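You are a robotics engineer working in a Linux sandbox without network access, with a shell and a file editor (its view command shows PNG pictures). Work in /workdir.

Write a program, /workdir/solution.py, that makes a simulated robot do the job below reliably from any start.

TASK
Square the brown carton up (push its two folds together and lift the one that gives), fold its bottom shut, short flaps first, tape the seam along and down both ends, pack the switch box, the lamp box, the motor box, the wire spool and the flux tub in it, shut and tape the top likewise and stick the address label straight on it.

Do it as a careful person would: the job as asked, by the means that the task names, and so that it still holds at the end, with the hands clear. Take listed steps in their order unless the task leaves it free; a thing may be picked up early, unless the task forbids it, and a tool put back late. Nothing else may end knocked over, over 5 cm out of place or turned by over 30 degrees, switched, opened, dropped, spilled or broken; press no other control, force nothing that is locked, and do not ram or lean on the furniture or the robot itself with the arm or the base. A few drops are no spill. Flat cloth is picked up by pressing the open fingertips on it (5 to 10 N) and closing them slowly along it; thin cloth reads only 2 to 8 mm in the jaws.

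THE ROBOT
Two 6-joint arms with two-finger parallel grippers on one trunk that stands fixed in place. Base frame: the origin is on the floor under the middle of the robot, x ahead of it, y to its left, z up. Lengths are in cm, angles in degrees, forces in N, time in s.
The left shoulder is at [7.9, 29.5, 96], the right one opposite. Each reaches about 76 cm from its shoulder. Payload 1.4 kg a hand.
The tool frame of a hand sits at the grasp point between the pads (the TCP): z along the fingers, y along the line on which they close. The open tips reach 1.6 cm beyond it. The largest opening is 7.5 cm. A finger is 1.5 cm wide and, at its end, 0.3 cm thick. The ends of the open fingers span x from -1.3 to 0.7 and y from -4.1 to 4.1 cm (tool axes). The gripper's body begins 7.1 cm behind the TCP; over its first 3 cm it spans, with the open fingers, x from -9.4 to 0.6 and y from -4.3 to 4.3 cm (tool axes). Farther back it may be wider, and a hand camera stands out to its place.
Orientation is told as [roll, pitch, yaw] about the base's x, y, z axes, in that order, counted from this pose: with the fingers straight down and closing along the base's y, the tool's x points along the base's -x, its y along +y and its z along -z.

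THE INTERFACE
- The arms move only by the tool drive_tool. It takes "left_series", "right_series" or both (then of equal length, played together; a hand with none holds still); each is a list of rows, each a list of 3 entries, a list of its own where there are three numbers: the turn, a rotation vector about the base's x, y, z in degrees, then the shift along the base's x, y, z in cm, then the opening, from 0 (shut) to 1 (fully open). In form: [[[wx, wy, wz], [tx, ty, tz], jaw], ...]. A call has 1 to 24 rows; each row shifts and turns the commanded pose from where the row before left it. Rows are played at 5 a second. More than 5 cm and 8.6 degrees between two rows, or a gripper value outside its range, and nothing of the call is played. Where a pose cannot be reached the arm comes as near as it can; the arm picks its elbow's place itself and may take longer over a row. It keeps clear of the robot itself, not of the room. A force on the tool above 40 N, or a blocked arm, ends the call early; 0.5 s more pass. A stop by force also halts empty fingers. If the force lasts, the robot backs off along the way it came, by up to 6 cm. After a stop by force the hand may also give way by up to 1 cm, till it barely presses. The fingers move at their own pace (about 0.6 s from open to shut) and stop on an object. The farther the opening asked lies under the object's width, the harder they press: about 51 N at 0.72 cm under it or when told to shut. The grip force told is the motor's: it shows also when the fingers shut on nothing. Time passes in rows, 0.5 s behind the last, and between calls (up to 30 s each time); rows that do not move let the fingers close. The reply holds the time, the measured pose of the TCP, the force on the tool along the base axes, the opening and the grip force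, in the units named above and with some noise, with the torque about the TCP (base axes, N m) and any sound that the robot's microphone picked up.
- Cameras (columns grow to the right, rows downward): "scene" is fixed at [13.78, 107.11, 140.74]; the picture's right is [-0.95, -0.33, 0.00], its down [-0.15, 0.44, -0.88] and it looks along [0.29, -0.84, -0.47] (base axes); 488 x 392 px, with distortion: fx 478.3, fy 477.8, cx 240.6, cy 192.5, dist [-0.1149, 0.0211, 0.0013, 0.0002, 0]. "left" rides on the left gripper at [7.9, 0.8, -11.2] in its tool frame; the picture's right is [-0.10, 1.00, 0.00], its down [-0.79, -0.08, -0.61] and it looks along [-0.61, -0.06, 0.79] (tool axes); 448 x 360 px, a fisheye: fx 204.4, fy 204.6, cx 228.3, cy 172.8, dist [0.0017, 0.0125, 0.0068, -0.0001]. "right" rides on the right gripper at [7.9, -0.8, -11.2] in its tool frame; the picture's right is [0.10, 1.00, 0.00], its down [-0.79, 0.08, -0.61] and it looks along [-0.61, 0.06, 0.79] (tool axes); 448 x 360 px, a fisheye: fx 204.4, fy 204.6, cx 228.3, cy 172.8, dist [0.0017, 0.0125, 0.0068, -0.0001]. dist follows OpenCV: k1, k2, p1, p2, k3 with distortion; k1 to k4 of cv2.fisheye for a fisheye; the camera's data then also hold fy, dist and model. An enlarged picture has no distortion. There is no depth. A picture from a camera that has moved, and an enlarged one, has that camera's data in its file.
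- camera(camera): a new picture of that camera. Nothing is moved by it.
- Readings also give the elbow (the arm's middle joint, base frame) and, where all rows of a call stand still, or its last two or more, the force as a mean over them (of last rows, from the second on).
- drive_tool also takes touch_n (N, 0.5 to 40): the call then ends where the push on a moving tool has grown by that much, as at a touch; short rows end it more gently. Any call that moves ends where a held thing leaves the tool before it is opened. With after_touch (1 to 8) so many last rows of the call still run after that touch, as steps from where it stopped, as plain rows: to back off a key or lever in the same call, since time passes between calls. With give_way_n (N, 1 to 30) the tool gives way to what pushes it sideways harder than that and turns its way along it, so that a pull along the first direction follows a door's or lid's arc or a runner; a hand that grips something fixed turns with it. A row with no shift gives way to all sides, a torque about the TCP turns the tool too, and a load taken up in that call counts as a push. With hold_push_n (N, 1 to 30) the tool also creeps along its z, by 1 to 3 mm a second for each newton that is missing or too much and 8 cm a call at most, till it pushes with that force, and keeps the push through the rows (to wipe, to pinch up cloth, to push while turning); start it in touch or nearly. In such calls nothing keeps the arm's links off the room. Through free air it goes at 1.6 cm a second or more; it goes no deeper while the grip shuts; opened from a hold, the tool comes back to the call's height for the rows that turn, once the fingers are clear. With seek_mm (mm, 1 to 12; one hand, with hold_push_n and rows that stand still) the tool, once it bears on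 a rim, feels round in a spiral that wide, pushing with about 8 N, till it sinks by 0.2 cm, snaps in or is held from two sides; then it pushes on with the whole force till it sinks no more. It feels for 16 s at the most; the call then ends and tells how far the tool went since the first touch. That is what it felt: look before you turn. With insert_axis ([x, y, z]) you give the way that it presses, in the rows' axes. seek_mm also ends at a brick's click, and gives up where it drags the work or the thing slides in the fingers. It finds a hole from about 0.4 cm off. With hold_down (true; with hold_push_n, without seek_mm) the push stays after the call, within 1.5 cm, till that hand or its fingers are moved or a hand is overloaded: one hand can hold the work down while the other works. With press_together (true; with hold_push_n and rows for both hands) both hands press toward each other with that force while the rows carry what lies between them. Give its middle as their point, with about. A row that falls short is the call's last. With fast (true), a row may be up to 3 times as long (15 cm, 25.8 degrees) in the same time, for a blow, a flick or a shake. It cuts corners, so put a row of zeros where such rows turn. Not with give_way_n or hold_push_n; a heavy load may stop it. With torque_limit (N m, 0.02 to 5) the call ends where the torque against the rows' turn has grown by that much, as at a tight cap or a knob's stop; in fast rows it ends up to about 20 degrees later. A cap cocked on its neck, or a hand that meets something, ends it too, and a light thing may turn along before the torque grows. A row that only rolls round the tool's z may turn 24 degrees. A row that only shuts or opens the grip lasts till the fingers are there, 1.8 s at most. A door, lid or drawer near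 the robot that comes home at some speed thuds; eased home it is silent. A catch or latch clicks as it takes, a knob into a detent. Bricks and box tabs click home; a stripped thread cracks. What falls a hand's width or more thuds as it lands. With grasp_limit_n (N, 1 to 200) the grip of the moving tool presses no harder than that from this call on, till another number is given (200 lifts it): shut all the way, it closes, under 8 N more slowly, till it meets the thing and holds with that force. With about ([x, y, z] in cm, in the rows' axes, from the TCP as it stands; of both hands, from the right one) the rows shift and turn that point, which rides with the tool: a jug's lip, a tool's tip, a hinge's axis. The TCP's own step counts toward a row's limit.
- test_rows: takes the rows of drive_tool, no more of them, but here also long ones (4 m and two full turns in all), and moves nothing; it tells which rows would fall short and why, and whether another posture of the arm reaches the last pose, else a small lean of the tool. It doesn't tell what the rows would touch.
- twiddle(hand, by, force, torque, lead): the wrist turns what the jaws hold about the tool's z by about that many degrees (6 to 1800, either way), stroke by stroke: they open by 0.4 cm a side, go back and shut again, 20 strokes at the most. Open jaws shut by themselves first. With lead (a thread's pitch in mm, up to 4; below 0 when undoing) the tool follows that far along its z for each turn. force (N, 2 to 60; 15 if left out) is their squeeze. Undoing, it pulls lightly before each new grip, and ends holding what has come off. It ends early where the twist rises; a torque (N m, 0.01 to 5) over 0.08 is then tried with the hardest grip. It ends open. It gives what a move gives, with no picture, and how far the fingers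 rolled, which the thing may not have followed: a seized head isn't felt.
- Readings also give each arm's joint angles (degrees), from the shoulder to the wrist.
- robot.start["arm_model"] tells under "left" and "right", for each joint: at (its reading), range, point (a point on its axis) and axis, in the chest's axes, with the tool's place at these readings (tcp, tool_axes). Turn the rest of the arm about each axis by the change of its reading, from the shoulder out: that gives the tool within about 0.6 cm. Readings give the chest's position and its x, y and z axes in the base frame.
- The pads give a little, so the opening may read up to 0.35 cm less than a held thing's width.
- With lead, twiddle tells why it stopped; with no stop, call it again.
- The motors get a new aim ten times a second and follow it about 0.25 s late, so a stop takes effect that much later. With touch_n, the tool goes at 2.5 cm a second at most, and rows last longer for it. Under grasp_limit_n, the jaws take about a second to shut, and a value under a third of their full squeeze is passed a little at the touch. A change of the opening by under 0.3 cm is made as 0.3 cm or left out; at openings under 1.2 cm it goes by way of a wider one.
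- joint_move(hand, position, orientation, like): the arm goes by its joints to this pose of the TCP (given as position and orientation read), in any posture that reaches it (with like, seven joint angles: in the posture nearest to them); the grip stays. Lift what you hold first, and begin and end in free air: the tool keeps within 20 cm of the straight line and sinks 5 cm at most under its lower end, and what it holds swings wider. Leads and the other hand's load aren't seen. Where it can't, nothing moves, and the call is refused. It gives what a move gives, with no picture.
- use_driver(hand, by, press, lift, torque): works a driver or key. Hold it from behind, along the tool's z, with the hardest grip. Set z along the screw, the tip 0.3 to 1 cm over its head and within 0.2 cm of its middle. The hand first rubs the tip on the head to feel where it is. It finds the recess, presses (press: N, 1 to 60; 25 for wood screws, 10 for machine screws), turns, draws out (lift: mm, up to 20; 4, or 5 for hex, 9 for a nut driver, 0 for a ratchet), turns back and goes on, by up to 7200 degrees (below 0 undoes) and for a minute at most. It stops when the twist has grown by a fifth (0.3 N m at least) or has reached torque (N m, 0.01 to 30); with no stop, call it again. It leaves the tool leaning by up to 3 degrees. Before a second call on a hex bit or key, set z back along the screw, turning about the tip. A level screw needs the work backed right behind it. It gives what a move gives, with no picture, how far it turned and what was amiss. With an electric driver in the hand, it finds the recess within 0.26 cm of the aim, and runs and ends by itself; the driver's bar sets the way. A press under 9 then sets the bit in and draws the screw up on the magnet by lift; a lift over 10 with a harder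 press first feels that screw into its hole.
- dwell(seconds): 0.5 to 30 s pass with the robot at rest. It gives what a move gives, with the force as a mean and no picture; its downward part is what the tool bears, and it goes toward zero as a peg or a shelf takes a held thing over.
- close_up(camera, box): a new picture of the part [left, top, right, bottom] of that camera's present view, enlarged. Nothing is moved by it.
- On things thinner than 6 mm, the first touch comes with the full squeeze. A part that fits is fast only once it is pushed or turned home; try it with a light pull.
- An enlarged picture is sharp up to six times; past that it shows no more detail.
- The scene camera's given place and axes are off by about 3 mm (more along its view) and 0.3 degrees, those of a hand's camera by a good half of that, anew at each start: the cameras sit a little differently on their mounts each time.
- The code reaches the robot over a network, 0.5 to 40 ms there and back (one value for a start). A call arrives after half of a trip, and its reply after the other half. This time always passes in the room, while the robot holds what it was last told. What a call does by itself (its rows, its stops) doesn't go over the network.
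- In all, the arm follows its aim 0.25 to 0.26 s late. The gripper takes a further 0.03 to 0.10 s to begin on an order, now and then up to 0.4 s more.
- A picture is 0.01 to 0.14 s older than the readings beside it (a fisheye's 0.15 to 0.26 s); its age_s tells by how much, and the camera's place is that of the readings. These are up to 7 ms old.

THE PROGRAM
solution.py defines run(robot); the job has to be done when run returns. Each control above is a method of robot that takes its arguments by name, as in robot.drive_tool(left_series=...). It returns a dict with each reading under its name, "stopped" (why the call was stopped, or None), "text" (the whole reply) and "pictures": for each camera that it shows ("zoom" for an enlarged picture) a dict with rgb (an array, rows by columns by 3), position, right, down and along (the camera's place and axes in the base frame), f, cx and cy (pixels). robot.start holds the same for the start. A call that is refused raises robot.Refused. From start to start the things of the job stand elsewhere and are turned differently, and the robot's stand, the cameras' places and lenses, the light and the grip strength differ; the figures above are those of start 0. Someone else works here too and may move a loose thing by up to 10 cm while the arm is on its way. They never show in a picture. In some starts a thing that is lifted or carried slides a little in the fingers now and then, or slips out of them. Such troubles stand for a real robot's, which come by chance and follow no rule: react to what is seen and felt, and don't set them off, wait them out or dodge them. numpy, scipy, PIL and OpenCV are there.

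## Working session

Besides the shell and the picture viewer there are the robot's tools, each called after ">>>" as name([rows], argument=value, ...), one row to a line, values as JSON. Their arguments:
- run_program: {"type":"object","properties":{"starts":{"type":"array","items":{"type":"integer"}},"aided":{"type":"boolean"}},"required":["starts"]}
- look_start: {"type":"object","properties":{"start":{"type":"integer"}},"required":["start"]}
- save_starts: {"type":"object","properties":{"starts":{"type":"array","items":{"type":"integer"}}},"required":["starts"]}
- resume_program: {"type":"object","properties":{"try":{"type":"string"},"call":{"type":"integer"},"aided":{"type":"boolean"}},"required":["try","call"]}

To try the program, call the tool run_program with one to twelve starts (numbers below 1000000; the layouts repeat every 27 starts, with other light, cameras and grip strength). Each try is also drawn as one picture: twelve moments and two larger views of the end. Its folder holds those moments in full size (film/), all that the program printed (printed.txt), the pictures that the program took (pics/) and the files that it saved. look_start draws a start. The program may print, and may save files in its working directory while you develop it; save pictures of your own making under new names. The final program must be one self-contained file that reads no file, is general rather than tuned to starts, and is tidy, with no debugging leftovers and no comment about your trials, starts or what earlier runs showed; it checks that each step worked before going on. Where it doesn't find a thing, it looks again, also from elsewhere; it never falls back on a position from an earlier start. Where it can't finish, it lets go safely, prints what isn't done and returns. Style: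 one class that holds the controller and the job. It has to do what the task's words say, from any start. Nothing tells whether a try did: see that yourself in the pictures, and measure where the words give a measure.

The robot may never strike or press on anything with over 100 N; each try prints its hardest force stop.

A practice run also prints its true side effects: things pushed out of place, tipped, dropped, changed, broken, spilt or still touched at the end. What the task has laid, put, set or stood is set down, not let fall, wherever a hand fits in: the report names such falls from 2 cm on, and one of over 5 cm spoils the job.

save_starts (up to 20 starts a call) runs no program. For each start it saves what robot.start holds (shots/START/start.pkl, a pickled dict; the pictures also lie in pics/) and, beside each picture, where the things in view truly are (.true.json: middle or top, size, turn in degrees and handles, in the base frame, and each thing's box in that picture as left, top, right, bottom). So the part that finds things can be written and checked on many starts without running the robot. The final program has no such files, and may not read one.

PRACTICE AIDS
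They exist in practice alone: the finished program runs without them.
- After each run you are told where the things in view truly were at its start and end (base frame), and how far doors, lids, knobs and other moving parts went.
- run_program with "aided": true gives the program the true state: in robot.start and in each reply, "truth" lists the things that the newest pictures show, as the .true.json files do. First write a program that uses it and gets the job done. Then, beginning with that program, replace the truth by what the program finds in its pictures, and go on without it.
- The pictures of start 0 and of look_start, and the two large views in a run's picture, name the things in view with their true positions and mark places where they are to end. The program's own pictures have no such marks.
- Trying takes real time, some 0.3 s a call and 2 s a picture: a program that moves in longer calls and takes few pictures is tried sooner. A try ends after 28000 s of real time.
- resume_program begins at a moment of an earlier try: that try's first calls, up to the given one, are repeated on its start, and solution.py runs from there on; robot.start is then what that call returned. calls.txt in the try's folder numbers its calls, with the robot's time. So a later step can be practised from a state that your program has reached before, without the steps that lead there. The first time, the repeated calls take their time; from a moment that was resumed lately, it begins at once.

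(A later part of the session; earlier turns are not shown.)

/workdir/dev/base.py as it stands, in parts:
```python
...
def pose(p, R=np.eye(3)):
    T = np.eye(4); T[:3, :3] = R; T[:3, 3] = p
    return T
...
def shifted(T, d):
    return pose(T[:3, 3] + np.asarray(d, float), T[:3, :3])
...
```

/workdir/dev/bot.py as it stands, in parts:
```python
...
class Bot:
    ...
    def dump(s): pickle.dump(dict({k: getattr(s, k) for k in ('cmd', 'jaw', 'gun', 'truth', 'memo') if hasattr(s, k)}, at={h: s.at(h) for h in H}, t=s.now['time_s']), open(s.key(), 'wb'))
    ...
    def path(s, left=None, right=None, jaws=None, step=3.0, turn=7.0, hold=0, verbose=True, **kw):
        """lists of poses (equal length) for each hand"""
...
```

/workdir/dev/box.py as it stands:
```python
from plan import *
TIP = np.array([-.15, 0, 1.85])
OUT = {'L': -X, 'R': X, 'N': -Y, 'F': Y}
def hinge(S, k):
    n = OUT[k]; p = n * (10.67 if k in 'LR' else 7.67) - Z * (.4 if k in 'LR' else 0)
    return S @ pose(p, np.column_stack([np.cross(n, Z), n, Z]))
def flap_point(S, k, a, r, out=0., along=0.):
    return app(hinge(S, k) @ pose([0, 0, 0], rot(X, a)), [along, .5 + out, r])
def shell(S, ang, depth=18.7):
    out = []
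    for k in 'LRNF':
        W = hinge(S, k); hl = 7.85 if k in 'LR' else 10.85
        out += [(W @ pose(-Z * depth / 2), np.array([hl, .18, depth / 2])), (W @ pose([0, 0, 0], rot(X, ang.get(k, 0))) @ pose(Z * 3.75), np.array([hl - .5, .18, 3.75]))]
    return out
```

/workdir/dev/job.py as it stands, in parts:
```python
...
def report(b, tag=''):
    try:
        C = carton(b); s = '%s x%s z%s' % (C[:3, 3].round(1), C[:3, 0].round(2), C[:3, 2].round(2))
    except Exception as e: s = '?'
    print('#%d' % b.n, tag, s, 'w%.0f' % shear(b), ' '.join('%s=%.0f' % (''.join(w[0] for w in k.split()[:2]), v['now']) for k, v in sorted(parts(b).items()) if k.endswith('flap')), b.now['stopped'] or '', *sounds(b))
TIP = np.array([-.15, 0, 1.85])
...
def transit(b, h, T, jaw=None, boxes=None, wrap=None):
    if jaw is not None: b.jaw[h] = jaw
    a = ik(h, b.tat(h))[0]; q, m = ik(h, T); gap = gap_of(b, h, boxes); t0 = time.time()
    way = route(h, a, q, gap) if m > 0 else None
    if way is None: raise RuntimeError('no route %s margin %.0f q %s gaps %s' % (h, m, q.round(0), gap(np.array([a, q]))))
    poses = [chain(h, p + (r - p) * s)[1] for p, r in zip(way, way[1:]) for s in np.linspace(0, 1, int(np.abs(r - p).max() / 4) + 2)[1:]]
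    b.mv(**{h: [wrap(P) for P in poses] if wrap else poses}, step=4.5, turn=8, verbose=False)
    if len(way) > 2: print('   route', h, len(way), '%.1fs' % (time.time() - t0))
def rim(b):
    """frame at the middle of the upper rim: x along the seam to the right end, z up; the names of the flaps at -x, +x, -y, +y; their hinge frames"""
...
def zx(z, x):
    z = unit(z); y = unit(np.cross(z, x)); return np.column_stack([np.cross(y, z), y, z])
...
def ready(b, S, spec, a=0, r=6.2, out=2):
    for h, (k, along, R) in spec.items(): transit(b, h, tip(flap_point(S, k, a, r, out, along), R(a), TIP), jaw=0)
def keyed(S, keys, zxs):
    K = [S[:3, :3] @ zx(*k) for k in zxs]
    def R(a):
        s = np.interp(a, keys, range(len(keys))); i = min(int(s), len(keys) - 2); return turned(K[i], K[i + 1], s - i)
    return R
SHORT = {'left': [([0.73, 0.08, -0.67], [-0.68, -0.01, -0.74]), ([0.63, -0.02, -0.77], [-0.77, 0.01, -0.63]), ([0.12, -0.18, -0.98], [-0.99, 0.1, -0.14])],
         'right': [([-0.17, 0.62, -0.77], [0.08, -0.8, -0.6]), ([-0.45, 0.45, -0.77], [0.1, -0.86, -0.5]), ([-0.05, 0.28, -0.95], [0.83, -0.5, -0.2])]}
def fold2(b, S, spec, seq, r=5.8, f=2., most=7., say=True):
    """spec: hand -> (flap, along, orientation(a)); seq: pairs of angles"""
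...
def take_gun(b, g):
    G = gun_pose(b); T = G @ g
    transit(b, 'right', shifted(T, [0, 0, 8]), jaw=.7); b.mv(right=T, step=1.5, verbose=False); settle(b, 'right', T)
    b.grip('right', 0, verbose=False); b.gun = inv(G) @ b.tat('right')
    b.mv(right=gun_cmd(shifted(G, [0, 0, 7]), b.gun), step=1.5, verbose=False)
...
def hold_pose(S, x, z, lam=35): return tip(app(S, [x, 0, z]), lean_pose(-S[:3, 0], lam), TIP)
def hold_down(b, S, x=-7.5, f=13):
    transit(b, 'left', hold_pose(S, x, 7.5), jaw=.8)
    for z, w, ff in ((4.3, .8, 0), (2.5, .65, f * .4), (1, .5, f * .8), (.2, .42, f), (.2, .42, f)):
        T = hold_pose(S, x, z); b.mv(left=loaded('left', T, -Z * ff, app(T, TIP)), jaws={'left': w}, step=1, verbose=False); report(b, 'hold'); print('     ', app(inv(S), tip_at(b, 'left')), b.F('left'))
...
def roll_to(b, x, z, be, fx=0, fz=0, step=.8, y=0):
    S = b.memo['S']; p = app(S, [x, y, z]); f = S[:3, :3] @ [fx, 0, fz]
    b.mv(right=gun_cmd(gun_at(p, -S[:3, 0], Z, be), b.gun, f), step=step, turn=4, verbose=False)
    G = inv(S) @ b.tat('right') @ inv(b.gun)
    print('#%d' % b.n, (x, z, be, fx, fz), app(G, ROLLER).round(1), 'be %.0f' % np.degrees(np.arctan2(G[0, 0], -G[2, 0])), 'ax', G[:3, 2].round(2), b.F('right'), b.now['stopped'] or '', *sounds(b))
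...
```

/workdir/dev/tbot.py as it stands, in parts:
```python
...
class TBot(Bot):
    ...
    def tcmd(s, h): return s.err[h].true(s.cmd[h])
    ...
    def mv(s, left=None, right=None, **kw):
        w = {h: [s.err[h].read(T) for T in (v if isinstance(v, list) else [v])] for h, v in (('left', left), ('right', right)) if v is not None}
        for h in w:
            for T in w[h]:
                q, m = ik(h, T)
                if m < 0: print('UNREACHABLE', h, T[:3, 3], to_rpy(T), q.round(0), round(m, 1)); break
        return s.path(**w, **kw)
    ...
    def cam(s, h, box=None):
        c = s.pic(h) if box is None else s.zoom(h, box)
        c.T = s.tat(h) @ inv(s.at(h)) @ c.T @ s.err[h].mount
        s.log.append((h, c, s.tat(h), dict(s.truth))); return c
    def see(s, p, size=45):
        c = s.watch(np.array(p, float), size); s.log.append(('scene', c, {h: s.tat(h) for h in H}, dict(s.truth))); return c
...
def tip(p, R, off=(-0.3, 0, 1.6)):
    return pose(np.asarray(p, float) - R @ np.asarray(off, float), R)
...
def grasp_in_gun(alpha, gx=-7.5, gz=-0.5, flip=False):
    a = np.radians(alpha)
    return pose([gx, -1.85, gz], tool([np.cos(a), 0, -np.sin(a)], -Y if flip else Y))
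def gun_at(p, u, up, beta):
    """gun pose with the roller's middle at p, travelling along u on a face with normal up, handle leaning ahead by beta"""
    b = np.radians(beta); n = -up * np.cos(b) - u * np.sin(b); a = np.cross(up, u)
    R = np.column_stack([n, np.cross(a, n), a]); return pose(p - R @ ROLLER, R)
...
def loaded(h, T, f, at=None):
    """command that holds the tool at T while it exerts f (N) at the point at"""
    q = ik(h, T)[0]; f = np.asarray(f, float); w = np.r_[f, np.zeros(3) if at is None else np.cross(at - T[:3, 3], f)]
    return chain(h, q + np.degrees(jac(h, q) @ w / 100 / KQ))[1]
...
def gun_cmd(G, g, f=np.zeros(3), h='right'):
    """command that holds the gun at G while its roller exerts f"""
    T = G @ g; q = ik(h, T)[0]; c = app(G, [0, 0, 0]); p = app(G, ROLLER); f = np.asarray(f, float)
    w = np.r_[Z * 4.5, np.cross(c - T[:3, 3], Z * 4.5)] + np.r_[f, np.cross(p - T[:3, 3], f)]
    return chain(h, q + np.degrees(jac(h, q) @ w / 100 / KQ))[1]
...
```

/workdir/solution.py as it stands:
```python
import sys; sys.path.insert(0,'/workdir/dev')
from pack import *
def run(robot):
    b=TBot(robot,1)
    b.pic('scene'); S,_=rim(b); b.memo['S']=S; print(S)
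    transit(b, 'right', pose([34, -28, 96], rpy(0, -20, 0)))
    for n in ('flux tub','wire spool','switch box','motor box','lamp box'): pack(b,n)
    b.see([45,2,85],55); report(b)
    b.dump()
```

View /workdir/m.png

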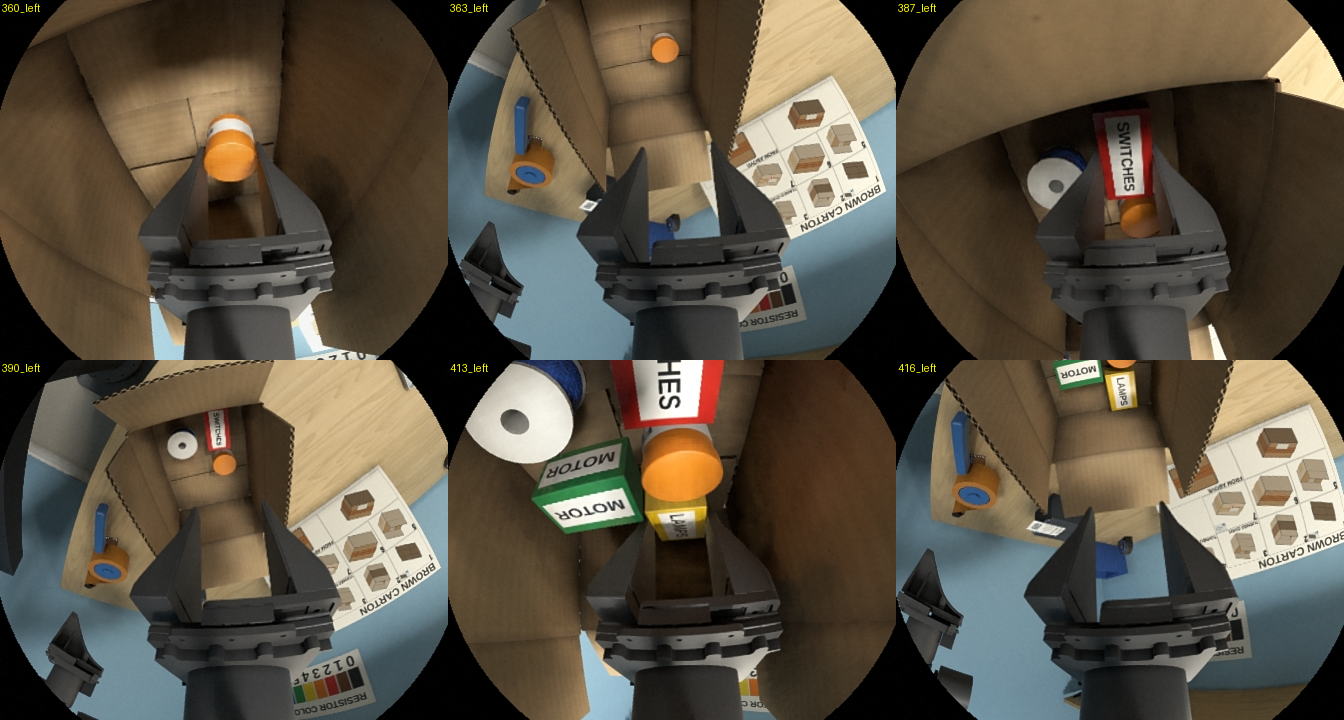

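```bash
cd /workdir; cat runs/044_start1/solution.py runs/045_start1/solution.py runs/050_start1/solution.py runs/057_start1/solution.py runs/058_start1/solution.py runs/046_start1/solution.py; cat t9.py; cat > t13.py <<'E'
import sys; sys.path.insert(0,'/workdir/dev')
from job import *
LONG={'left':('F',-2,zx([.6,-.45,-.62],[-.7,-.1,-.6])),'right':('N',-1,zx([.2,.7,-.7],[-.3,-.6,-.7]))}
for zr in (92.7,85.3):
  for c,yaw in (((44,2),-45),((44,2),-38),((44,2),-32),((43,0),-35),((45,0),-35),((44,-2),-35),((41,0),-35)):
    S=pose([*c,zr],rot(Z,yaw)); s='%s %s %d'%(zr,c,yaw)
    for h,k in zip(H,'LR'):
        R=keyed(S,[20,115,160],SHORT[h]); s+=' '+k+str([round(ik(h,tip(flap_point(S,k,a,5.8,2*(a<=0)),R(a),TIP))[1]) for a in ((-40,) if zr<90 else ())+(0,45,90,115,140,162)])
    for h,(k,al,R) in LONG.items():
        s+=' '+k+str([round(ik(h,tip(flap_point(S,k,a,6,2*(a<=0),al),S[:3,:3]@R,TIP))[1]) for a in (0,45,95)])
    print(s)
E
python3 t13.py
```

```text
import sys; sys.path.insert(0,'/workdir/dev')
from job import *
def run(robot):
    b=TBot(robot,1); b.see([42,4,86],70); report(b); b.jaw['right']=0; b.jaw['left']=0
    S,F=rim(b); R=S[:3,:3]
    spec={h:(k,0,keyed(S,[20,115,160],SHORT[h])) for h,k in zip(H,'LR')}
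    fold2(b,S,spec,[(a,a) for a in (0,8,18,30,45,60,78,96,115)]+[(115,135),(115,150),(115,162),(115,162),(115,120),(135,120),(150,120),(162,120),(162,120),(120,115)])
    fold2(b,S,spec,[(120,115),(60,60)],f=0,say=False)
    b.see(S[:3,3],45); report(b,'off')
import sys; sys.path.insert(0,'/workdir/dev')
from job import *
def run(robot):
    b=TBot(robot,1); b.see([42,4,86],70); report(b); b.jaw['right']=0; b.jaw['left']=0
    S,F=rim(b); R=S[:3,:3]
    spec={'left':('F',-2,lambda a:R@zx([.6,-.45,-.62],[-.7,-.1,-.6])),
          'right':('N',-1,lambda a:R@zx([.2,.7,-.7],[-.3,-.6,-.7]))}
    ready(b,S,spec)
    fold2(b,S,spec,[(a,a) for a in (0,10,22,36,50,65,80,92,98,98)],r=6,most=9)
    b.see(S[:3,3],45)
    fold2(b,S,spec,[(96,96),(60,60),(30,30)],f=0,say=False)
    b.mv(**{h:shifted(b.tcmd(h),-spec[h][2](0)[:,2]*5) for h in H},verbose=False); b.see(S[:3,3],45); report(b,'off')
import sys; sys.path.insert(0,'/workdir/dev')
from job import *
def run(robot):
    b=TBot(robot,1); b.see([42,4,86],70); report(b); b.jaw['right']=0; b.jaw['left']=0; b.gun=g=pickle.load(open('/workdir/gun1.pkl','rb')); b.resync()
    S,F=rim(b); W=tape_way(S,b0=-20); u=-S[:3,0]; b.memo['S']=S
    hold_down(b,S)
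    p,n,be=W[0]
    transit(b,'right',gun_at(p+n*2.5,u,Z,be)@g,wrap=lambda P: gun_cmd(P@inv(g),g))
    def go(k,f,gap=0):
        p,n,be=W[k]; b.mv(right=gun_cmd(gun_at(p+n*gap,u,Z,be),g,-n*f),step=.8,verbose=False); print(k,app(inv(S),roller_at(b)),app(inv(S),p),b.F('right'),*sounds(b))
    go(0,0,1); go(0,3); b.cam('right'); b.see(S[:3,3]+Z*3,45); print([k for k in b.truth if 'carton' not in k])
    for k in range(1,6): go(k,3)
    report(b)
    for k in range(6,10): go(k,5)
    b.cam('right'); b.cam('left'); b.see(S[:3,3]+Z*3,45); print([k for k in b.truth if 'carton' not in k]); report(b)
import sys; sys.path.insert(0,'/workdir/dev')
from job import *
def run(robot):
    b=TBot(robot,1); S=b.memo['S']; b.see(S[:3,3]+Z*3,35)
    def rel(): print('     rel', app(inv(rim(b)[0]), roller_at(b)).round(1))
    roll_to(b,1,1.3,-20,0,-7,y=.4)
    T=hold_pose(S,-8,0); b.mv(left=[T,shifted(T,Z*3)],step=1,verbose=False); report(b,'left up')
    b.memo['S']=S=rim(b)[0]
    R2=S[:3,:3]@zx([.43,-.75,-.5],[-.77,-.6,.22]); P=lambda y,z: tip(app(S,[-1,y,z]),R2,TIP)
    transit(b,'left',P(6.5,3),jaw=0); report(b,'left aside')
    b.mv(left=loaded('left',P(5.7,.1),-Z*14,app(S,[-1,5.7,0])),step=1,verbose=False); report(b,'hold2'); print(app(inv(S),tip_at(b,'left')),b.F('left'))
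    b.see(S[:3,3]+Z*3,45)
    b.memo['S']=S=rim(b)[0]
    for x,be in ((-2,-5),(-5,15),(-8,30)): roll_to(b,x,1.3,be,0,-7,y=0)
    for x,z,be,fx,fz in ((-10.5,1.3,45,0,-6),(-11.7,.9,50,2,-4),(-12.1,0,52,4,-1),(-12.1,-1.5,52,5,0),(-12.1,-3.5,52,5,0),(-12.1,-5.3,52,5,0)):
        roll_to(b,x,z,be,fx,fz,step=.6); report(b); rel()
    b.see(S[:3,3]+Z*0,45); b.dump()
import sys; sys.path.insert(0,'/workdir/dev')
from job import *
def run(robot):
    b=TBot(robot,1); S=b.memo['S']; b.cam('left')
    def rel(): print('     rel', app(inv(rim(b)[0]), roller_at(b)).round(1))
    for x,z,be,fx,fz in ((-11.2,1.3,48,0,-2),(-13,1.0,50,0,0),(-13,-1,52,0,0),(-12.1,-1,52,5,0),(-12.1,-3,52,5,0),(-12.1,-5.3,52,5,0)):
        roll_to(b,x,z,be,fx,fz,step=.8); report(b); rel()
    b.see(S[:3,3]+Z*0,45)
    for x,z,be,fx,fz in ((-12.1,-5.3,44,5,0),(-12.1,-5.3,36,5,0),(-12.1,-5.3,28,5,0),(-12.1,-5.3,20,5,0)):
        roll_to(b,x,z,be,fx,fz,step=.8); rel()
        if 'heard' in b.now['text'] and 'rip' not in b.now['text']: break
    b.see(S[:3,3]+Z*0,45)
    roll_to(b,-16,-5,be,0,0); b.see(S[:3,3]+Z*0,45); b.dump()
import sys; sys.path.insert(0,'/workdir/dev')
from job import *
def run(robot):
    b=TBot(robot,1); b.see([42,4,86],70); report(b); b.jaw['right']=0; b.jaw['left']=0
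    transit(b,'right',pose([36,-30,94],rpy(0,-10,0))); b.cam('right'); print(b.truth['blue tape gun'], b.truth.get('label feeder'))
    take_gun(b,grasp_in_gun(80,-7.5)); put_gun(b,pose([39,-30,76.9],rot(Z,-75))); b.cam('right')
    take_gun(b,grasp_in_gun(85,-6,flip=True)); b.cam('right'); print(b.truth['blue tape gun'], (b.tat('right')@inv(b.gun))[:3,3]); pickle.dump(b.gun,open('/workdir/gun1.pkl','wb'))
import sys; sys.path.insert(0,'/workdir/dev')
from job import *
g=grasp_in_gun(85,-6,flip=True)
RB=np.vstack([hand_balls('right',2.2), np.c_[app(inv(g),GUN_BALLS[:,:3]),GUN_BALLS[:,3]]])
LB=hand_balls('left',0)
Rs=leanings(60,15)
for rimz in (92.7,85.5):
  for yaw in (-30,-45,-60):
    for c in ((42,-4),(42,2),(42,8),(46,-4),(46,2),(46,8),(50,2)):
      S=pose([c[0],c[1],rimz],rot(Z,yaw)); u=-S[:3,0]
      W=[(app(S,[x,0,z]),be) for x,z,be in ((-6,1.3,20),(-9,1.3,35),(-11.5,1,45),(-12,-2,52),(-12,-5,52),(-12,-5,30))]
      QM=[ik('right',gun_at(p,u,Z,be)@g) for p,be in W]; mr=min(m for q,m in QM)
      ms=min(ik('right',gun_at(app(S,[x,0,z]),u,Z,be)@g)[1] for x,z,be in ((14,-5,-20),(12,1.4,-20),(0,1.4,-15)))
      O=[hull('right',q,RB) for q,m in QM]; O=(np.vstack([o[0] for o in O]),np.concatenate([o[1] for o in O]))
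      best=None
      for hp in ((0,4.5),(4,4.5),(4,0)):
        p=app(S,[hp[0],hp[1],.2]); Q,m=angles('left',p-Rs@TIP,Rs); k=np.flatnonzero(m>6)
        if not len(k): continue
        gp=gaps('left',Q[k],LB,FIXED,O)+1
        top=(hull('left',Q[k],LB)[0][...,2]-hull('left',Q[k],LB)[1]).min(-1)-rimz
        s=np.minimum(gp,8)+np.minimum(m[k],20)/10+np.minimum(top,0)*10; i=s.argmax()
        if best is None or s[i]>best[0]: best=(s[i],hp,gp[i],m[k][i],(S[:3,:3].T@Rs[k][i])[:,2].round(2),(S[:3,:3].T@Rs[k][i])[:,0].round(2))
      print(rimz,yaw,c,'right %.0f %.0f'%(ms,mr),'hold',best[1],'gap %.1f m %.0f'%best[2:4],best[4],best[5])
92.7 (44, 2) -45 L[46, 57, 60, 58, 47, 28] R[17, 23, 21, 18, 15, 20] F[18, 36, 45] N[59, 62, 65]
92.7 (44, 2) -38 L[46, 57, 59, 57, 49, 31] R[8, 16, 13, 9, 9, 17] F[30, 46, 49] N[59, 62, 65]
92.7 (44, 2) -32 L[47, 58, 60, 57, 50, 33] R[0, 9, 6, 1, 4, 14] F[40, 51, 53] N[61, 61, 64]
92.7 (43, 0) -35 L[48, 59, 61, 58, 50, 32] R[9, 18, 16, 11, 13, 22] F[39, 51, 53] N[56, 66, 63]
92.7 (45, 0) -35 L[50, 62, 64, 62, 48, 29] R[2, 11, 9, 4, 6, 16] F[32, 45, 52] N[60, 62, 66]
92.7 (44, -2) -35 L[51, 63, 66, 64, 48, 30] R[7, 16, 14, 9, 13, 23] F[35, 47, 54] N[57, 65, 62]
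92.7 (41, 0) -35 L[46, 56, 57, 55, 51, 34] R[16, 24, 23, 18, 20, 29] F[45, 52, 54] N[53, 62, 59]
85.3 (44, 2) -45 L[22, 32, 45, 50, 49, 62, 42] R[29, 31, 36, 32, 27, 24, 29] F[31, 43, 45] N[45, 58, 58]
85.3 (44, 2) -38 L[21, 32, 45, 49, 48, 64, 45] R[18, 21, 29, 24, 18, 18, 25] F[43, 47, 49] N[46, 58, 58]
85.3 (44, 2) -32 L[23, 33, 45, 49, 48, 65, 47] R[9, 13, 22, 17, 10, 13, 22] F[46, 51, 53] N[48, 59, 59]
85.3 (43, 0) -35 L[23, 34, 46, 50, 50, 65, 46] R[19, 22, 31, 26, 20, 22, 31] F[46, 51, 53] N[43, 54, 53]
85.3 (45, 0) -35 L[26, 36, 49, 54, 54, 60, 43] R[11, 15, 24, 19, 12, 15, 24] F[46, 51, 52] N[46, 58, 58]
85.3 (44, -2) -35 L[27, 38, 51, 56, 55, 59, 41] R[16, 20, 30, 25, 18, 22, 31] F[47, 52, 54] N[43, 53, 53]
85.3 (41, 0) -35 L[21, 31, 43, 47, 46, 62, 49] R[26, 30, 38, 34, 27, 29, 38] F[47, 52, 54] N[39, 50, 49]
```

```bash
cd /workdir; cat >> dev/job.py <<'E'
LONG = {'left': ('F', -2, zx([.6, -.45, -.62], [-.7, -.1, -.6])), 'right': ('N', -1, zx([.2, .7, -.7], [-.3, -.6, -.7]))}
def short_flaps(b, S, start=0):
    spec = {h: (k, 0, keyed(S, [20, 115, 160], SHORT[h])) for h, k in zip(H, 'LR')}
    if start:
        P = lambda h, d, z: tip(app(hinge(S, spec[h][0]), [0, d, z]), spec[h][2](0), TIP)
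        for h in H: transit(b, h, P(h, 8, 5.3), jaw=0)
        for d, z in ((7, 4.3), (4.5, 4.5), (2.5, 5.3)): b.mv(**{h: P(h, d, z) for h in H}, step=1, verbose=False); report(b, 'gather')
    else: ready(b, S, spec, r=5.8)
    fold2(b, S, spec, [(a, a) for a in (0, 8, 18, 30, 45, 60, 78, 96, 115)] + [(115, 135), (115, 150), (115, 162), (115, 162), (115, 120), (135, 120), (150, 120), (162, 120), (162, 120), (120, 115)])
    fold2(b, S, spec, [(120, 115), (60, 60)], f=0, say=False); report(b, 'short done')
    b.mv(**{h: shifted(b.tcmd(h), -spec[h][2](60)[:, 2] * 5) for h in H}, verbose=False)
def long_flaps(b, S):
    spec = {h: (k, al, lambda a, R=R: S[:3, :3] @ R) for h, (k, al, R) in LONG.items()}
    ready(b, S, spec)
    fold2(b, S, spec, [(a, a) for a in (0, 10, 22, 36, 50, 65, 80, 92, 98, 98)], r=6, most=9)
    fold2(b, S, spec, [(96, 96), (60, 60), (30, 30)], f=0, say=False)
    b.mv(**{h: shifted(b.tcmd(h), -spec[h][2](0)[:, 2] * 5) for h in H}, verbose=False); report(b, 'long done')
E
cat > solution.py <<'E'
import sys; sys.path.insert(0,'/workdir/dev')
from pack import *
def run(robot):
    b=TBot(robot,1)
    b.pic('scene'); S,_=rim(b); b.memo['S']=S
    short_flaps(b,S,-40); b.see([45,2,85],55); b.cam('left'); S,_=rim(b)
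    long_flaps(b,S)
    b.see([45,2,85],55); report(b)
    b.dump()
E
```

```text
(no output)
```

>>> resume_program(try="066_start1", call=344, aided=true)

```text
start 1: the program ran to its end; ended at 615 s after 46 calls; force stops 0; side effects: parcel goods was pushed out of place; picture: runs/067_start1/film.png
truly, at the start (base frame, cm): brown carton middle [52.3, 15.6, 74.2], turned -91.0 degrees; switch box middle [48.6, 40.3, 75.6], turned -82.0 degrees; brown carton inside top [47.3, 15.6, 81.8], turned -91.0 degrees; lamp box middle [56.7, 44.7, 75.7], turned 7.0 degrees; motor box middle [56.8, 37.1, 76.1], turned 2.0 degrees; wire spool middle [40.8, 43.7, 75.8], turned 95.0 degrees; flux tub middle [41.6, 35.7, 76.3], turned -85.0 degrees; address label middle [60.3, -36.1, 81.5], turned -87.0 degrees; brown carton back bottom flap middle [42.8, 0.7, 75.1], turned to 0.0 degrees (shut 90.0, open 0.0); brown carton front bottom flap middle [42.9, 15.7, 74.2], turned to 0.0 degrees (shut 90.0, open 0.0); brown carton left bottom flap middle [43.3, 18.7, 74.8], turned to 0.0 degrees (shut 90.0, open 0.0); brown carton back wall middle [52.1, 0.6, 75.1], turned to 178.0 degrees (shut 90.0, open 0.0); brown carton left wall middle [52.3, 18.6, 74.8], turned to 2.0 degrees (shut 90.0, open 0.0); order tray middle [49.1, 40.3, 74.6], turned -85.0 degrees; blue tape gun middle [51.7, -18.1, 76.9], turned 11.0 degrees; brown carton back top flap middle [61.5, 0.5, 75.1], turned to 0.0 degrees (shut 90.0, open 0.0)
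truly, at the end (base frame, cm): brown carton middle [48.5, 8.6, 79.7], turned -38.0 degrees; address label middle [60.3, -36.1, 81.5], turned -87.0 degrees; brown carton back top flap middle [40.9, -1.2, 87.7], turned to 50.3 degrees (shut 90.0, open 0.0); brown carton front top flap middle [46.7, 6.3, 87.7], turned to 50.2 degrees (shut 90.0, open 0.0); brown carton left top flap middle [38.4, 6.8, 84.8], turned to 91.0 degrees (shut 90.0, open 0.0); brown carton back wall middle [39.1, -3.5, 79.7], turned to 90.6 degrees (shut 90.0, open 0.0); brown carton right top flap middle [49.2, -1.8, 84.8], turned to 91.1 degrees (shut 90.0, open 0.0); brown carton left wall middle [35.4, 9.1, 79.7], turned to 89.4 degrees (shut 90.0, open 0.0); brown carton right wall middle [52.2, -4.1, 79.7], turned to 89.4 degrees (shut 90.0, open 0.0); brown carton back bottom flap middle [41.4, -0.6, 74.2], turned to 90.0 degrees (shut 90.0, open 0.0); brown carton front bottom flap middle [46.1, 5.6, 74.2], turned to 90.0 degrees (shut 90.0, open 0.0); blue tape gun middle [38.4, -30.7, 76.9], turned -75.0 degrees; carton leaflet middle [83.6, 8.2, 87.3], turned -95.0 degrees; order tray middle [49.2, 51.7, 74.6], turned -84.0 degrees; label feeder middle [64.1, -35.9, 77.7], turned -87.0 degrees
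truly, parts that move: brown carton back bottom flap turns from 90 (shut) to 0 (open) degrees: 0 at the start, 0 to 90 on the way, 90 at the end; brown carton front bottom flap turns from 90 (shut) to 0 (open) degrees: 0 at the start, 0 to 90.2 on the way, 90 at the end; brown carton left bottom flap turns from 90 (shut) to 0 (open) degrees: 0 at the start, 0 to 89.9 on the way, 89.8 at the end; brown carton back wall turns from 90 (shut) to 0 (open) degrees: 178 at the start, 90.6 to 178 on the way, 90.6 at the end; brown carton left wall turns from 90 (shut) to 0 (open) degrees: 2 at the start, 2 to 89.4 on the way, 89.4 at the end; brown carton back top flap turns from 90 (shut) to 0 (open) degrees: 0 at the start, 0 to 90.4 on the way, 50.3 at the end; brown carton right top flap turns from 90 (shut) to 0 (open) degrees: -41.4 at the start, -41.4 to 164.8 on the way, 91.1 at the end; brown carton left top flap turns from 90 (shut) to 0 (open) degrees: -38.8 at the start, -38.8 to 163.1 on the way, 91 at the end
0.1] r e[-0.1 -0.2 -0.1] f[-0.4 -0.7  0.2]
#24 fold (162, 120) [43.9  2.7 79.7] x[ 0.78 -0.63  0.  ] z[-0. -0.  1.] w89 bt=1 fb=90 lb=90 lt=163 rb=90 rt=121 
         l e[ 0.   0.2 -0. ] f[ 0.1 -2.3 -0.1] r e[-0.  -0.1 -0.1] f[-0.5 -0.9  0.1]
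#25 fold (120, 115) [43.9  2.7 79.7] x[ 0.78 -0.63 -0.  ] z[-0. -0.  1.] w89 bt=1 ft=-1 lb=90 lt=135 rb=90 rt=117 
         l e[0.  1.3 0.4] f[ 0.1 -0.3  0.5] r e[ 0.2  0.1 -0. ] f[-0.2 -0.7  0. ]
#26 short done [43.9  2.7 79.7] x[ 0.78 -0.63 -0.  ] z[ 0. -0.  1.] w89 bt=1 ft=-1 lb=90 lt=91 rb=90 rt=91 
   route left 3 3.9s
   route right 4 7.9s
#34 fold (10, 10) [43.8  2.6 79.7] x[ 0.78 -0.62 -0.  ] z[-0. -0.  1.] w89 bt=6 fb=90 ft=4 lt=91 rt=91 
         l e[ 0.2 -0.1  0.2] f[ 0.3 -2.2  0.4] r e[ 0.2 -0.1  0.1] f[ 0.3 -2.2  0.1]
#35 fold (22, 22) [43.8  2.6 79.7] x[ 0.78 -0.62 -0.  ] z[-0. -0.  1.] w89 bt=10 fb=90 ft=10 lt=91 rt=91 
         l e[ 0.1 -0.7  0.3] f[ 0.4 -3.3  0.9] r e[ 0.  -0.7  1.4] f[ 0.3 -3.4  2.4]
#36 fold (36, 36) [43.8  2.6 79.7] x[ 0.78 -0.62  0.  ] z[-0. -0.  1.] w89 bt=30 fb=90 ft=19 lt=91 rt=91 
         l e[ 0.  -1.   0.4] f[ 0.4 -5.   1.6] r e[ 0.4 -0.3 -1.1] f[ 0.9 -3.8  0.6]
#37 fold (50, 50) [43.8  2.5 79.7] x[ 0.79 -0.62  0.  ] z[-0. -0.  1.] w89 bt=42 fb=90 ft=43 lt=91 rt=91 
         l e[ 0.  -0.1  0.2] f[ 0.4 -5.2  1.9] r e[ 0.4 -0.5 -1. ] f[ 1.5 -4.5 -1. ]
#38 fold (65, 65) [43.8  2.5 79.7] x[ 0.79 -0.62  0.  ] z[-0. -0.  1.] w89 bt=57 fb=90 ft=57 lt=91 rt=91 
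         l e[ 0.1 -0.2  0.2] f[ 0.5 -5.6  2.2] r e[ 0.2 -0.5 -0.6] f[ 1.9 -5.4 -2. ]
#39 fold (80, 80) [43.8  2.5 79.7] x[ 0.79 -0.62  0.  ] z[-0. -0.  1.] w89 bt=76 fb=90 ft=78 lt=91 rt=91 
         l e[0.1 0.2 0.1] f[ 0.6 -5.3  2.4] r e[-0.  -0.2 -0. ] f[ 1.8 -5.7 -2. ]
#40 fold (92, 92) [43.8  2.5 79.7] x[ 0.79 -0.62  0.  ] z[-0. -0.  1.] w89 bt=90 fb=90 ft=90 lt=91 rt=91 
         l e[ 0.2  0.  -0.6] f[ 1.  -5.3  1.4] r e[-0.4 -0.   0.2] f[ 1.2 -5.7 -1.7]
#41 fold (98, 98) [43.8  2.5 79.7] x[ 0.79 -0.62  0.  ] z[-0. -0.  1.] w89 bt=90 fb=90 ft=90 lt=91 rt=91 
         l e[ 0.1 -0.6 -0.4] f[ 1.2 -6.2  0.7] r e[-0.2 -0.6  0.2] f[ 0.8 -6.7 -1.4]
#42 fold (98, 98) [43.8  2.5 79.7] x[ 0.79 -0.62  0.  ] z[-0. -0.  1.] w89 bt=90 fb=90 ft=90 lt=91 rt=91 
         l e[-0.  -0.5 -0.3] f[ 1.2 -7.1  0.3] r e[-0.1 -0.6  0.2] f[ 0.7 -7.7 -1.2]
#45 long done [43.8  2.5 79.7] x[ 0.79 -0.62  0.  ] z[-0. -0.  1.] w89 bt=50 fb=90 ft=50 lt=91 rt=91 
#46  [43.8  2.5 79.7] x[ 0.79 -0.62  0.  ] z[-0. -0.  1.] w89 bt=50 fb=90 ft=50 lt=91 rt=91
```

```bash
cd /workdir; cat >> dev/job.py <<'E'
def tape(b):
    g = b.gun; b.memo['S'] = S = rim(b)[0]; u = -S[:3, 0]
    hold_down(b, S); b.memo['S'] = S = rim(b)[0]
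    transit(b, 'right', gun_at(app(S, [14.5, 0, -5]), u, Z, -20) @ g, wrap=lambda P: gun_cmd(P @ inv(g), g))
    for k in ((12.6, -5.3, -20, 0, 0), (12.05, -5.3, -20, -6, 0), (12.05, -3, -20, -6, 0), (12.05, -.7, -20, -6, 0), (12.6, .6, -20, -1, 0), (12, 1.6, -20, 0, 0), (10.3, 1.5, -20, 0, -1), (10.3, 1.3, -20, 0, -7), (7, 1.3, -20, 0, -7), (4, 1.3, -20, 0, -7), (.5, 1.3, -20, 0, -7)): roll_to(b, *k)
    report(b); b.see(S[:3, 3], 40)
    T = hold_pose(S, -8, 0); b.mv(left=[T, shifted(T, Z * 3)], step=1, verbose=False); report(b, 'left up')
    b.memo['S'] = S = rim(b)[0]
    R2 = S[:3, :3] @ zx([.43, -.75, -.5], [-.77, -.6, .22]); P = lambda y, z: tip(app(S, [-1, y, z]), R2, TIP)
    transit(b, 'left', P(6.5, 3), jaw=0)
    b.mv(left=loaded('left', P(5.7, .1), -Z * 14, app(S, [-1, 5.7, 0])), step=1, verbose=False); report(b, 'hold2'); b.memo['S'] = S = rim(b)[0]
    for k in ((-2, 1.3, -5, 0, -7), (-5, 1.3, 15, 0, -7), (-8, 1.3, 30, 0, -7), (-10.2, 1.3, 45, 0, -6), (-11.2, 1.3, 48, 0, -2), (-13, 1, 50, 0, 0), (-13, -1, 52, 0, 0), (-12.1, -1, 52, 5, 0), (-12.1, -3, 52, 5, 0), (-12.1, -5.6, 52, 5, 0)): roll_to(b, *k)
    report(b)
    for be in (44, 36, 28, 20):
        roll_to(b, -12.1, -5.6, be, 5, 0)
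        if 'snap' in b.now['text']: break
    roll_to(b, -16, -5, be, 0, 0); b.mv(left=[P(5.7, .1), P(6.5, 4)], verbose=False); roll_to(b, -17, 4, be, 0, 0, step=2); report(b, 'taped'); b.see(S[:3, 3], 40)
E
cat > solution.py <<'E'
import sys; sys.path.insert(0,'/workdir/dev')
from pack import *
def run(robot):
    b=TBot(robot,1)
    b.pic('scene'); b.cam('right'); b.gun=None
    take_gun(b,grasp_in_gun(85,-6,flip=True))
    tape(b)
    b.dump()
E
tail -1 runs/067_start1/calls.txt
```

```text
390 614.9 s close_up
```

>>> resume_program(try="067_start1", call=390, aided=true)

```text
start 1: the program ran to its end; ended at 695 s after 49 calls; force stops 0; side effects: parcel goods was pushed out of place; parcel gun is still touched; picture: runs/068_start1/film.png
truly, at the start (base frame, cm): brown carton middle [52.3, 15.6, 74.2], turned -91.0 degrees; switch box middle [48.6, 40.3, 75.6], turned -82.0 degrees; brown carton inside top [47.3, 15.6, 81.8], turned -91.0 degrees; lamp box middle [56.7, 44.7, 75.7], turned 7.0 degrees; motor box middle [56.8, 37.1, 76.1], turned 2.0 degrees; wire spool middle [40.8, 43.7, 75.8], turned 95.0 degrees; flux tub middle [41.6, 35.7, 76.3], turned -85.0 degrees; address label middle [60.3, -36.1, 81.5], turned -87.0 degrees; brown carton back bottom flap middle [42.8, 0.7, 75.1], turned to 0.0 degrees (shut 90.0, open 0.0); brown carton front bottom flap middle [42.9, 15.7, 74.2], turned to 0.0 degrees (shut 90.0, open 0.0); brown carton left bottom flap middle [43.3, 18.7, 74.8], turned to 0.0 degrees (shut 90.0, open 0.0); brown carton back wall middle [52.1, 0.6, 75.1], turned to 178.0 degrees (shut 90.0, open 0.0); brown carton left wall middle [52.3, 18.6, 74.8], turned to 2.0 degrees (shut 90.0, open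 0.0); order tray middle [49.1, 40.3, 74.6], turned -85.0 degrees; blue tape gun middle [51.7, -18.1, 76.9], turned 11.0 degrees; brown carton back top flap middle [61.5, 0.5, 75.1], turned to 0.0 degrees (shut 90.0, open 0.0)
truly, at the end (base frame, cm): brown carton middle [38.5, 13.7, 79.7], turned -72.0 degrees; switch box middle [32.4, 17.1, 75.9], turned -75.0 degrees; lamp box middle [36.0, 5.8, 76.0], turned -68.0 degrees; motor box middle [29.7, 8.5, 76.3], turned -159.0 degrees; wire spool middle [27.7, 12.6, 76.0], turned 105.0 degrees; flux tub middle [34.5, 11.0, 76.2], turned -75.0 degrees; address label middle [60.3, -36.1, 81.5], turned -87.0 degrees; brown carton front top flap middle [34.9, 12.5, 85.3], turned to 90.4 degrees (shut 90.0, open 0.0); blue tape gun middle [24.6, 21.8, 98.6], turned -37.0 degrees; brown carton left top flap middle [29.1, 17.8, 84.8], turned to 92.4 degrees (shut 90.0, open 0.0); brown carton right top flap middle [33.3, 4.7, 84.7], turned to 93.1 degrees (shut 90.0, open 0.0); brown carton back top flap middle [27.6, 10.0, 85.3], turned to 90.5 degrees (shut 90.0, open 0.0); brown carton front bottom flap middle [34.9, 12.5, 74.2], turned to 90.0 degrees (shut 90.0, open 0.0); brown carton left wall middle [27.9, 21.4, 79.7], turned to 89.4 degrees (shut 90.0, open 0.0); brown carton right wall middle [34.5, 1.1, 79.7], turned to 89.4 degrees (shut 90.0, open 0.0); brown carton left bottom flap middle [29.1, 17.8, 74.5], turned to 89.7 degrees (shut 90.0, open 0.0)
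truly, parts that move: brown carton back bottom flap turns from 90 (shut) to 0 (open) degrees: 0 at the start, 0 to 90 on the way, 90 at the end; brown carton front bottom flap turns from 90 (shut) to 0 (open) degrees: 0 at the start, 0 to 90.2 on the way, 90 at the end; brown carton left bottom flap turns from 90 (shut) to 0 (open) degrees: 0 at the start, 0 to 89.9 on the way, 89.7 at the end; brown carton back wall turns from 90 (shut) to 0 (open) degrees: 178 at the start, 90.6 to 178 on the way, 90.6 at the end; brown carton left wall turns from 90 (shut) to 0 (open) degrees: 2 at the start, 2 to 89.4 on the way, 89.4 at the end; brown carton back top flap turns from 90 (shut) to 0 (open) degrees: 0 at the start, 0 to 90.5 on the way, 90.5 at the end; brown carton front top flap turns from 90 (shut) to 0 (open) degrees: -0.6 at the start, -0.7 to 90.4 on the way, 90.4 at the end; brown carton right top flap turns from 90 (shut) to 0 (open) degrees: -41.4 at the start, -41.4 to 164.8 on the way, 93.1 at the end
ort by 0.6 cm and 1.0 degrees)']
#37 (-13, 1, 50, 0, 0) [-2.6 -4.7  1.2] be 50 ax [-0.21 -0.97  0.06] [  2.3 -13.2  -0.1] 
   SHORT ['right hand out of reach, approached as far as the arm can: row 1 (row 1: the arm would meet the other arm; short by 0.8 cm and 1.0 degrees)']
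#38 (-13, -1, 52, 0, 0) [-2.6 -4.7  1.2] be 50 ax [-0.21 -0.97  0.06] [  2.3 -13.9   1.7] 
   SHORT ['right hand out of reach, approached as far as the arm can: row 1 (row 1: the arm would meet the other arm; short by 0.7 cm and 1.0 degrees)']
#39 (-12.1, -1, 52, 5, 0) [-2.6 -4.7  1.2] be 50 ax [-0.21 -0.97  0.06] [  1.8 -14.4   0.8] 
   SHORT ['right hand out of reach, approached as far as the arm can: row 1 (row 1: the arm would meet the other arm; short by 0.8 cm and 1.0 degrees)']
#40 (-12.1, -3, 52, 5, 0) [-2.6 -4.7  1.2] be 50 ax [-0.21 -0.97  0.06] [  3.2 -12.8   0.8] 
   SHORT ['right hand out of reach, approached as far as the arm can: row 1 (row 1: the arm would meet the other arm; short by 0.8 cm and 1.0 degrees)']
#41 (-12.1, -5.6, 52, 5, 0) [-2.6 -4.7  1.2] be 50 ax [-0.21 -0.97  0.06] [  1.7 -12.9   1.3] 
#41  [31.4 12.  79.7] x[ 0.26 -0.96 -0.  ] z[-0. -0.  1.] w89 bt=90 fb=90 ft=90 lb=90 lt=91 rt=91 
   SHORT ['right hand out of reach, approached as far as the arm can: row 1 (row 1: the arm would meet the other arm; short by 0.8 cm and 1.0 degrees)']
#42 (-12.1, -5.6, 44, 5, 0) [-2.6 -4.7  1.2] be 50 ax [-0.21 -0.97  0.06] [  2.2 -12.5  -0.2] 
   SHORT ['right hand out of reach, approached as far as the arm can: row 1 (row 1: the arm would meet the other arm; short by 0.8 cm and 2.0 degrees)']
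#43 (-12.1, -5.6, 36, 5, 0) [-2.6 -4.7  1.2] be 50 ax [-0.21 -0.97  0.06] [  1.9 -12.5   1.7] 
#44 (-12.1, -5.6, 28, 5, 0) [-3.6 -0.7 -0.3] be 44 ax [-0.12 -0.99 -0.04] [ -3.6 -11.2   5.3]  heard: rip
#45 (-12.1, -5.6, 20, 5, 0) [-12.3   6.    1.7] be 23 ax [ 0.05 -0.97 -0.24] [-1.3 -2.6  5.1]  heard: snap
   SHORT ['right hand out of reach, approached as far as the arm can: row 6 (row 6: the arm would meet the other arm; short by 0.8 cm and 1.0 degrees)']
#46 (-16, -5, 20, 0, 0) [-18.6   5.5  -0.9] be 14 ax [ 0.06 -0.98 -0.21] [-1.5 -9.4  0.7] 
   SHORT ['right hand out of reach, approached as far as the arm can: row 2 (row 2: the arm would meet the other arm; short by 0.3 cm and 0.0 degrees)']
#48 (-17, 4, 20, 0, 0) [-19.2   2.8  -1.2] be 14 ax [ 0.05 -0.99 -0.11] [-1.6 -5.5 -5.4] 
#48 taped [31.2 11.3 79.7] x[ 0.31 -0.95  0.  ] z[-0. -0.  1.] w89 bt=90 fb=90 ft=90 lt=92 rt=93
```

```bash
cd /workdir; cut -c1-230 runs/068_start1/printed.txt | head -60
```

```text
STATE nearest 0 0.07242640687119498
   settled right [ 0.12  0.03 -0.02]
   route left 3 4.4s
#9 hold [43.8  2.5 79.7] x[ 0.79 -0.62 -0.  ] z[ 0. -0.  1.] w89 bt=50 ft=50 lb=90 lt=91 rt=91 
      [-7.59  0.04  4.39] [ 0.3 -1.   1. ]
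#10 hold [43.8  2.5 79.7] x[ 0.79 -0.62 -0.  ] z[ 0. -0.  1.] w89 bt=69 ft=69 lb=90 lt=91 rt=91 
      [-7.97  0.    2.16] [-2.7  2.8  4.5]
#11 hold [43.8  2.6 79.7] x[ 0.78 -0.62 -0.  ] z[ 0. -0.  1.] w89 bt=89 ft=89 lb=90 lt=91 rt=91 
      [-8.17 -0.01  0.18] [ 1.  -0.6  7.8]
#12 hold [43.8  2.6 79.7] x[ 0.78 -0.62 -0.  ] z[ 0. -0.  1.] w89 bt=90 ft=90 lb=90 lt=91 rt=91 
      [-8.22 -0.16 -0.08] [ 0.3  0.6 15.2]
#13 hold [43.8  2.6 79.7] x[ 0.78 -0.62 -0.  ] z[ 0. -0.  1.] w89 bt=90 ft=90 lb=90 lt=91 rt=91 
      [-8.23 -0.16 -0.08] [-0.1  0.5 15.1]
   route right 3 13.1s
#16 (12.6, -5.3, -20, 0, 0) [13.   0.1 -5.5] be -20 ax [-0. -1. -0.] [ 3.1  0.7 -4.9] 
#17 (12.05, -5.3, -20, -6, 0) [11.5 -0.3 -5.1] be -21 ax [ 0.02 -1.    0.  ] [ 5.  -3.7 -3.9]  heard: rip
#18 (12.05, -3, -20, -6, 0) [11.5 -0.3 -3.3] be -21 ax [ 0.02 -1.    0.  ] [ 4.4 -4.4 -5.8]  heard: rip
#19 (12.05, -0.7, -20, -6, 0) [11.5 -0.3 -1. ] be -21 ax [ 0.02 -1.    0.01] [11.3 -2.2 -5.6]  heard: rip
#20 (12.6, 0.6, -20, -1, 0) [11.8 -0.4  0.5] be -21 ax [ 0.01 -1.    0.01] [-6.1 -0.3 -6. ] 
#21 (12, 1.6, -20, 0, 0) [12.4 -0.   1.4] be -20 ax [-0. -1. -0.] [ 0.6  0.  -4.7] 
#22 (10.3, 1.5, -20, 0, -1) [11.1 -0.1  1. ] be -19 ax [-0. -1.  0.] [ 3.7 -0.1 -3.7]  heard: rip
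#23 (10.3, 1.3, -20, 0, -7) [11.9 -1.6 -2.7] be -18 ax [-0.02 -1.    0.07] [ 1.1 -0.6 -4.1]  heard: snap
#24 (7, 1.3, -20, 0, -7) [11.8 -1.3 -3.1] be -15 ax [-0.08 -0.99  0.06] [ 5.4 -2.7 -2.1] 
#25 (4, 1.3, -20, 0, -7) [11.6 -1.  -3. ] be -10 ax [-0.12 -0.99  0.04] [ 6.6 -2.8 -3.7]  heard: rip
#26 (0.5, 1.3, -20, 0, -7) [11.2 -0.8 -2.7] be -6 ax [-0.17 -0.99  0.03] [ 8.9 -5.5 -3.5] 
#26  [43.8  2.6 79.7] x[ 0.78 -0.62 -0.  ] z[ 0. -0.  1.] w89 bt=90 ft=90 lb=90 lt=91 rt=91 
#29 left up [36.6  8.7 79.7] x[ 0.69 -0.72 -0.  ] z[0. 0. 1.] w89 bt=90 ft=90 lt=91 rt=91 
   route left 4 11.8s
#31 hold2 [36.6  8.7 79.7] x[ 0.69 -0.72 -0.  ] z[-0. -0.  1.] w89 bt=90 fb=90 ft=90 lb=90 lt=91 rt=91 
#32 (-2, 1.3, -5, 0, -7) [ 6.9 -6.8 -6. ] be 6 ax [-0.15 -0.96  0.23] [ 6.6 -5.1 -2.4]  heard: snap
#33 (-5, 1.3, 15, 0, -7) [ 5.8 -9.2 -4.2] be 30 ax [-0.18 -0.95  0.27] [  0.7 -10.9  -0.9] 
#34 (-8, 1.3, 30, 0, -7) [ 3.5 -7.7 -0.5] be 48 ax [-0.21 -0.96  0.19] [ 1.8 -9.8  0.8] 
   SHORT ['right hand out of reach, approached as far as the arm can: row 9 (row 9: the arm would meet the other arm; short by 0.8 cm and 1.0 degrees)']
#35 (-10.2, 1.3, 45, 0, -6) [-2.6 -4.7  1.2] be 50 ax [-0.21 -0.97  0.06] [  1.8 -11.6   1.6] 
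   SHORT ['right hand out of reach, approached as far as the arm can: row 1 (row 1: the arm would meet the other arm; short by 0.8 cm and 1.0 degrees)']
#36 (-11.2, 1.3, 48, 0, -2) [-2.6 -4.7  1.2] be 50 ax [-0.21 -0.97  0.06] [  2.4 -11.8   1. ] 
   SHORT ['right hand out of reach, approached as far as the arm can: row 1 (row 1: the arm would meet the other arm; short by 0.6 cm and 1.0 degrees)']
#37 (-13, 1, 50, 0, 0) [-2.6 -4.7  1.2] be 50 ax [-0.21 -0.97  0.06] [  2.3 -13.2  -0.1] 
   SHORT ['right hand out of reach, approached as far as the arm can: row 1 (row 1: the arm would meet the other arm; short by 0.8 cm and 1.0 degrees)']
#38 (-13, -1, 52, 0, 0) [-2.6 -4.7  1.2] be 50 ax [-0.21 -0.97  0.06] [  2.3 -13.9   1.7] 
   SHORT ['right hand out of reach, approached as far as the arm can: row 1 (row 1: the arm would meet the other arm; short by 0.7 cm and 1.0 degrees)']
#39 (-12.1, -1, 52, 5, 0) [-2.6 -4.7  1.2] be 50 ax [-0.21 -0.97  0.06] [  1.8 -14.4   0.8] 
   SHORT ['right hand out of reach, approached as far as the arm can: row 1 (row 1: the arm would meet the other arm; short by 0.8 cm and 1.0 degrees)']
#40 (-12.1, -3, 52, 5, 0) [-2.6 -4.7  1.2] be 50 ax [-0.21 -0.97  0.06] [  3.2 -12.8   0.8] 
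   SHORT ['right hand out of reach, approached as far as the arm can: row 1 (row 1: the arm would meet the other arm; short by 0.8 cm and 1.0 degrees)']
#41 (-12.1, -5.6, 52, 5, 0) [-2.6 -4.7  1.2] be 50 ax [-0.21 -0.97  0.06] [  1.7 -12.9   1.3] 
#41  [31.4 12.  79.7] x[ 0.26 -0.96 -0.  ] z[-0. -0.  1.] w89 bt=90 fb=90 ft=90 lb=90 lt=91 rt=91 
   SHORT ['right hand out of reach, approached as far as the arm can: row 1 (row 1: the arm would meet the other arm; short by 0.8 cm and 1.0 degrees)']
#42 (-12.1, -5.6, 44, 5, 0) [-2.6 -4.7  1.2] be 50 ax [-0.21 -0.97  0.06] [  2.2 -12.5  -0.2] 
   SHORT ['right hand out of reach, approached as far as the arm can: row 1 (row 1: the arm would meet the other arm; short by 0.8 cm and 2.0 degrees)']
#43 (-12.1, -5.6, 36, 5, 0) [-2.6 -4.7  1.2] be 50 ax [-0.21 -0.97  0.06] [  1.9 -12.5   1.7] 
#44 (-12.1, -5.6, 28, 5, 0) [-3.6 -0.7 -0.3] be 44 ax [-0.12 -0.99 -0.04] [ -3.6 -11.2   5.3]  heard: rip
#45 (-12.1, -5.6, 20, 5, 0) [-12.3   6.    1.7] be 23 ax [ 0.05 -0.97 -0.24] [-1.3 -2.6  5.1]  heard: snap
   SHORT ['right hand out of reach, approached as far as the arm can: row 6 (row 6: the arm would meet the other arm; short by 0.8 cm and 1.0 degrees)']
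#46 (-16, -5, 20, 0, 0) [-18.6   5.5  -0.9] be 14 ax [ 0.06 -0.98 -0.21] [-1.5 -9.4  0.7] 
   SHORT ['right hand out of reach, approached as far as the arm can: row 2 (row 2: the arm would meet the other arm; short by 0.3 cm and 0.0 degrees)']
#48 (-17, 4, 20, 0, 0) [-19.2   2.8  -1.2] be 14 ax [ 0.05 -0.99 -0.11] [-1.6 -5.5 -5.4] 
#48 taped [31.2 11.3 79.7] x[ 0.31 -0.95  0.  ] z[-0. -0.  1.] w89 bt=90 fb=90 ft=90 lt=92 rt=93 
```

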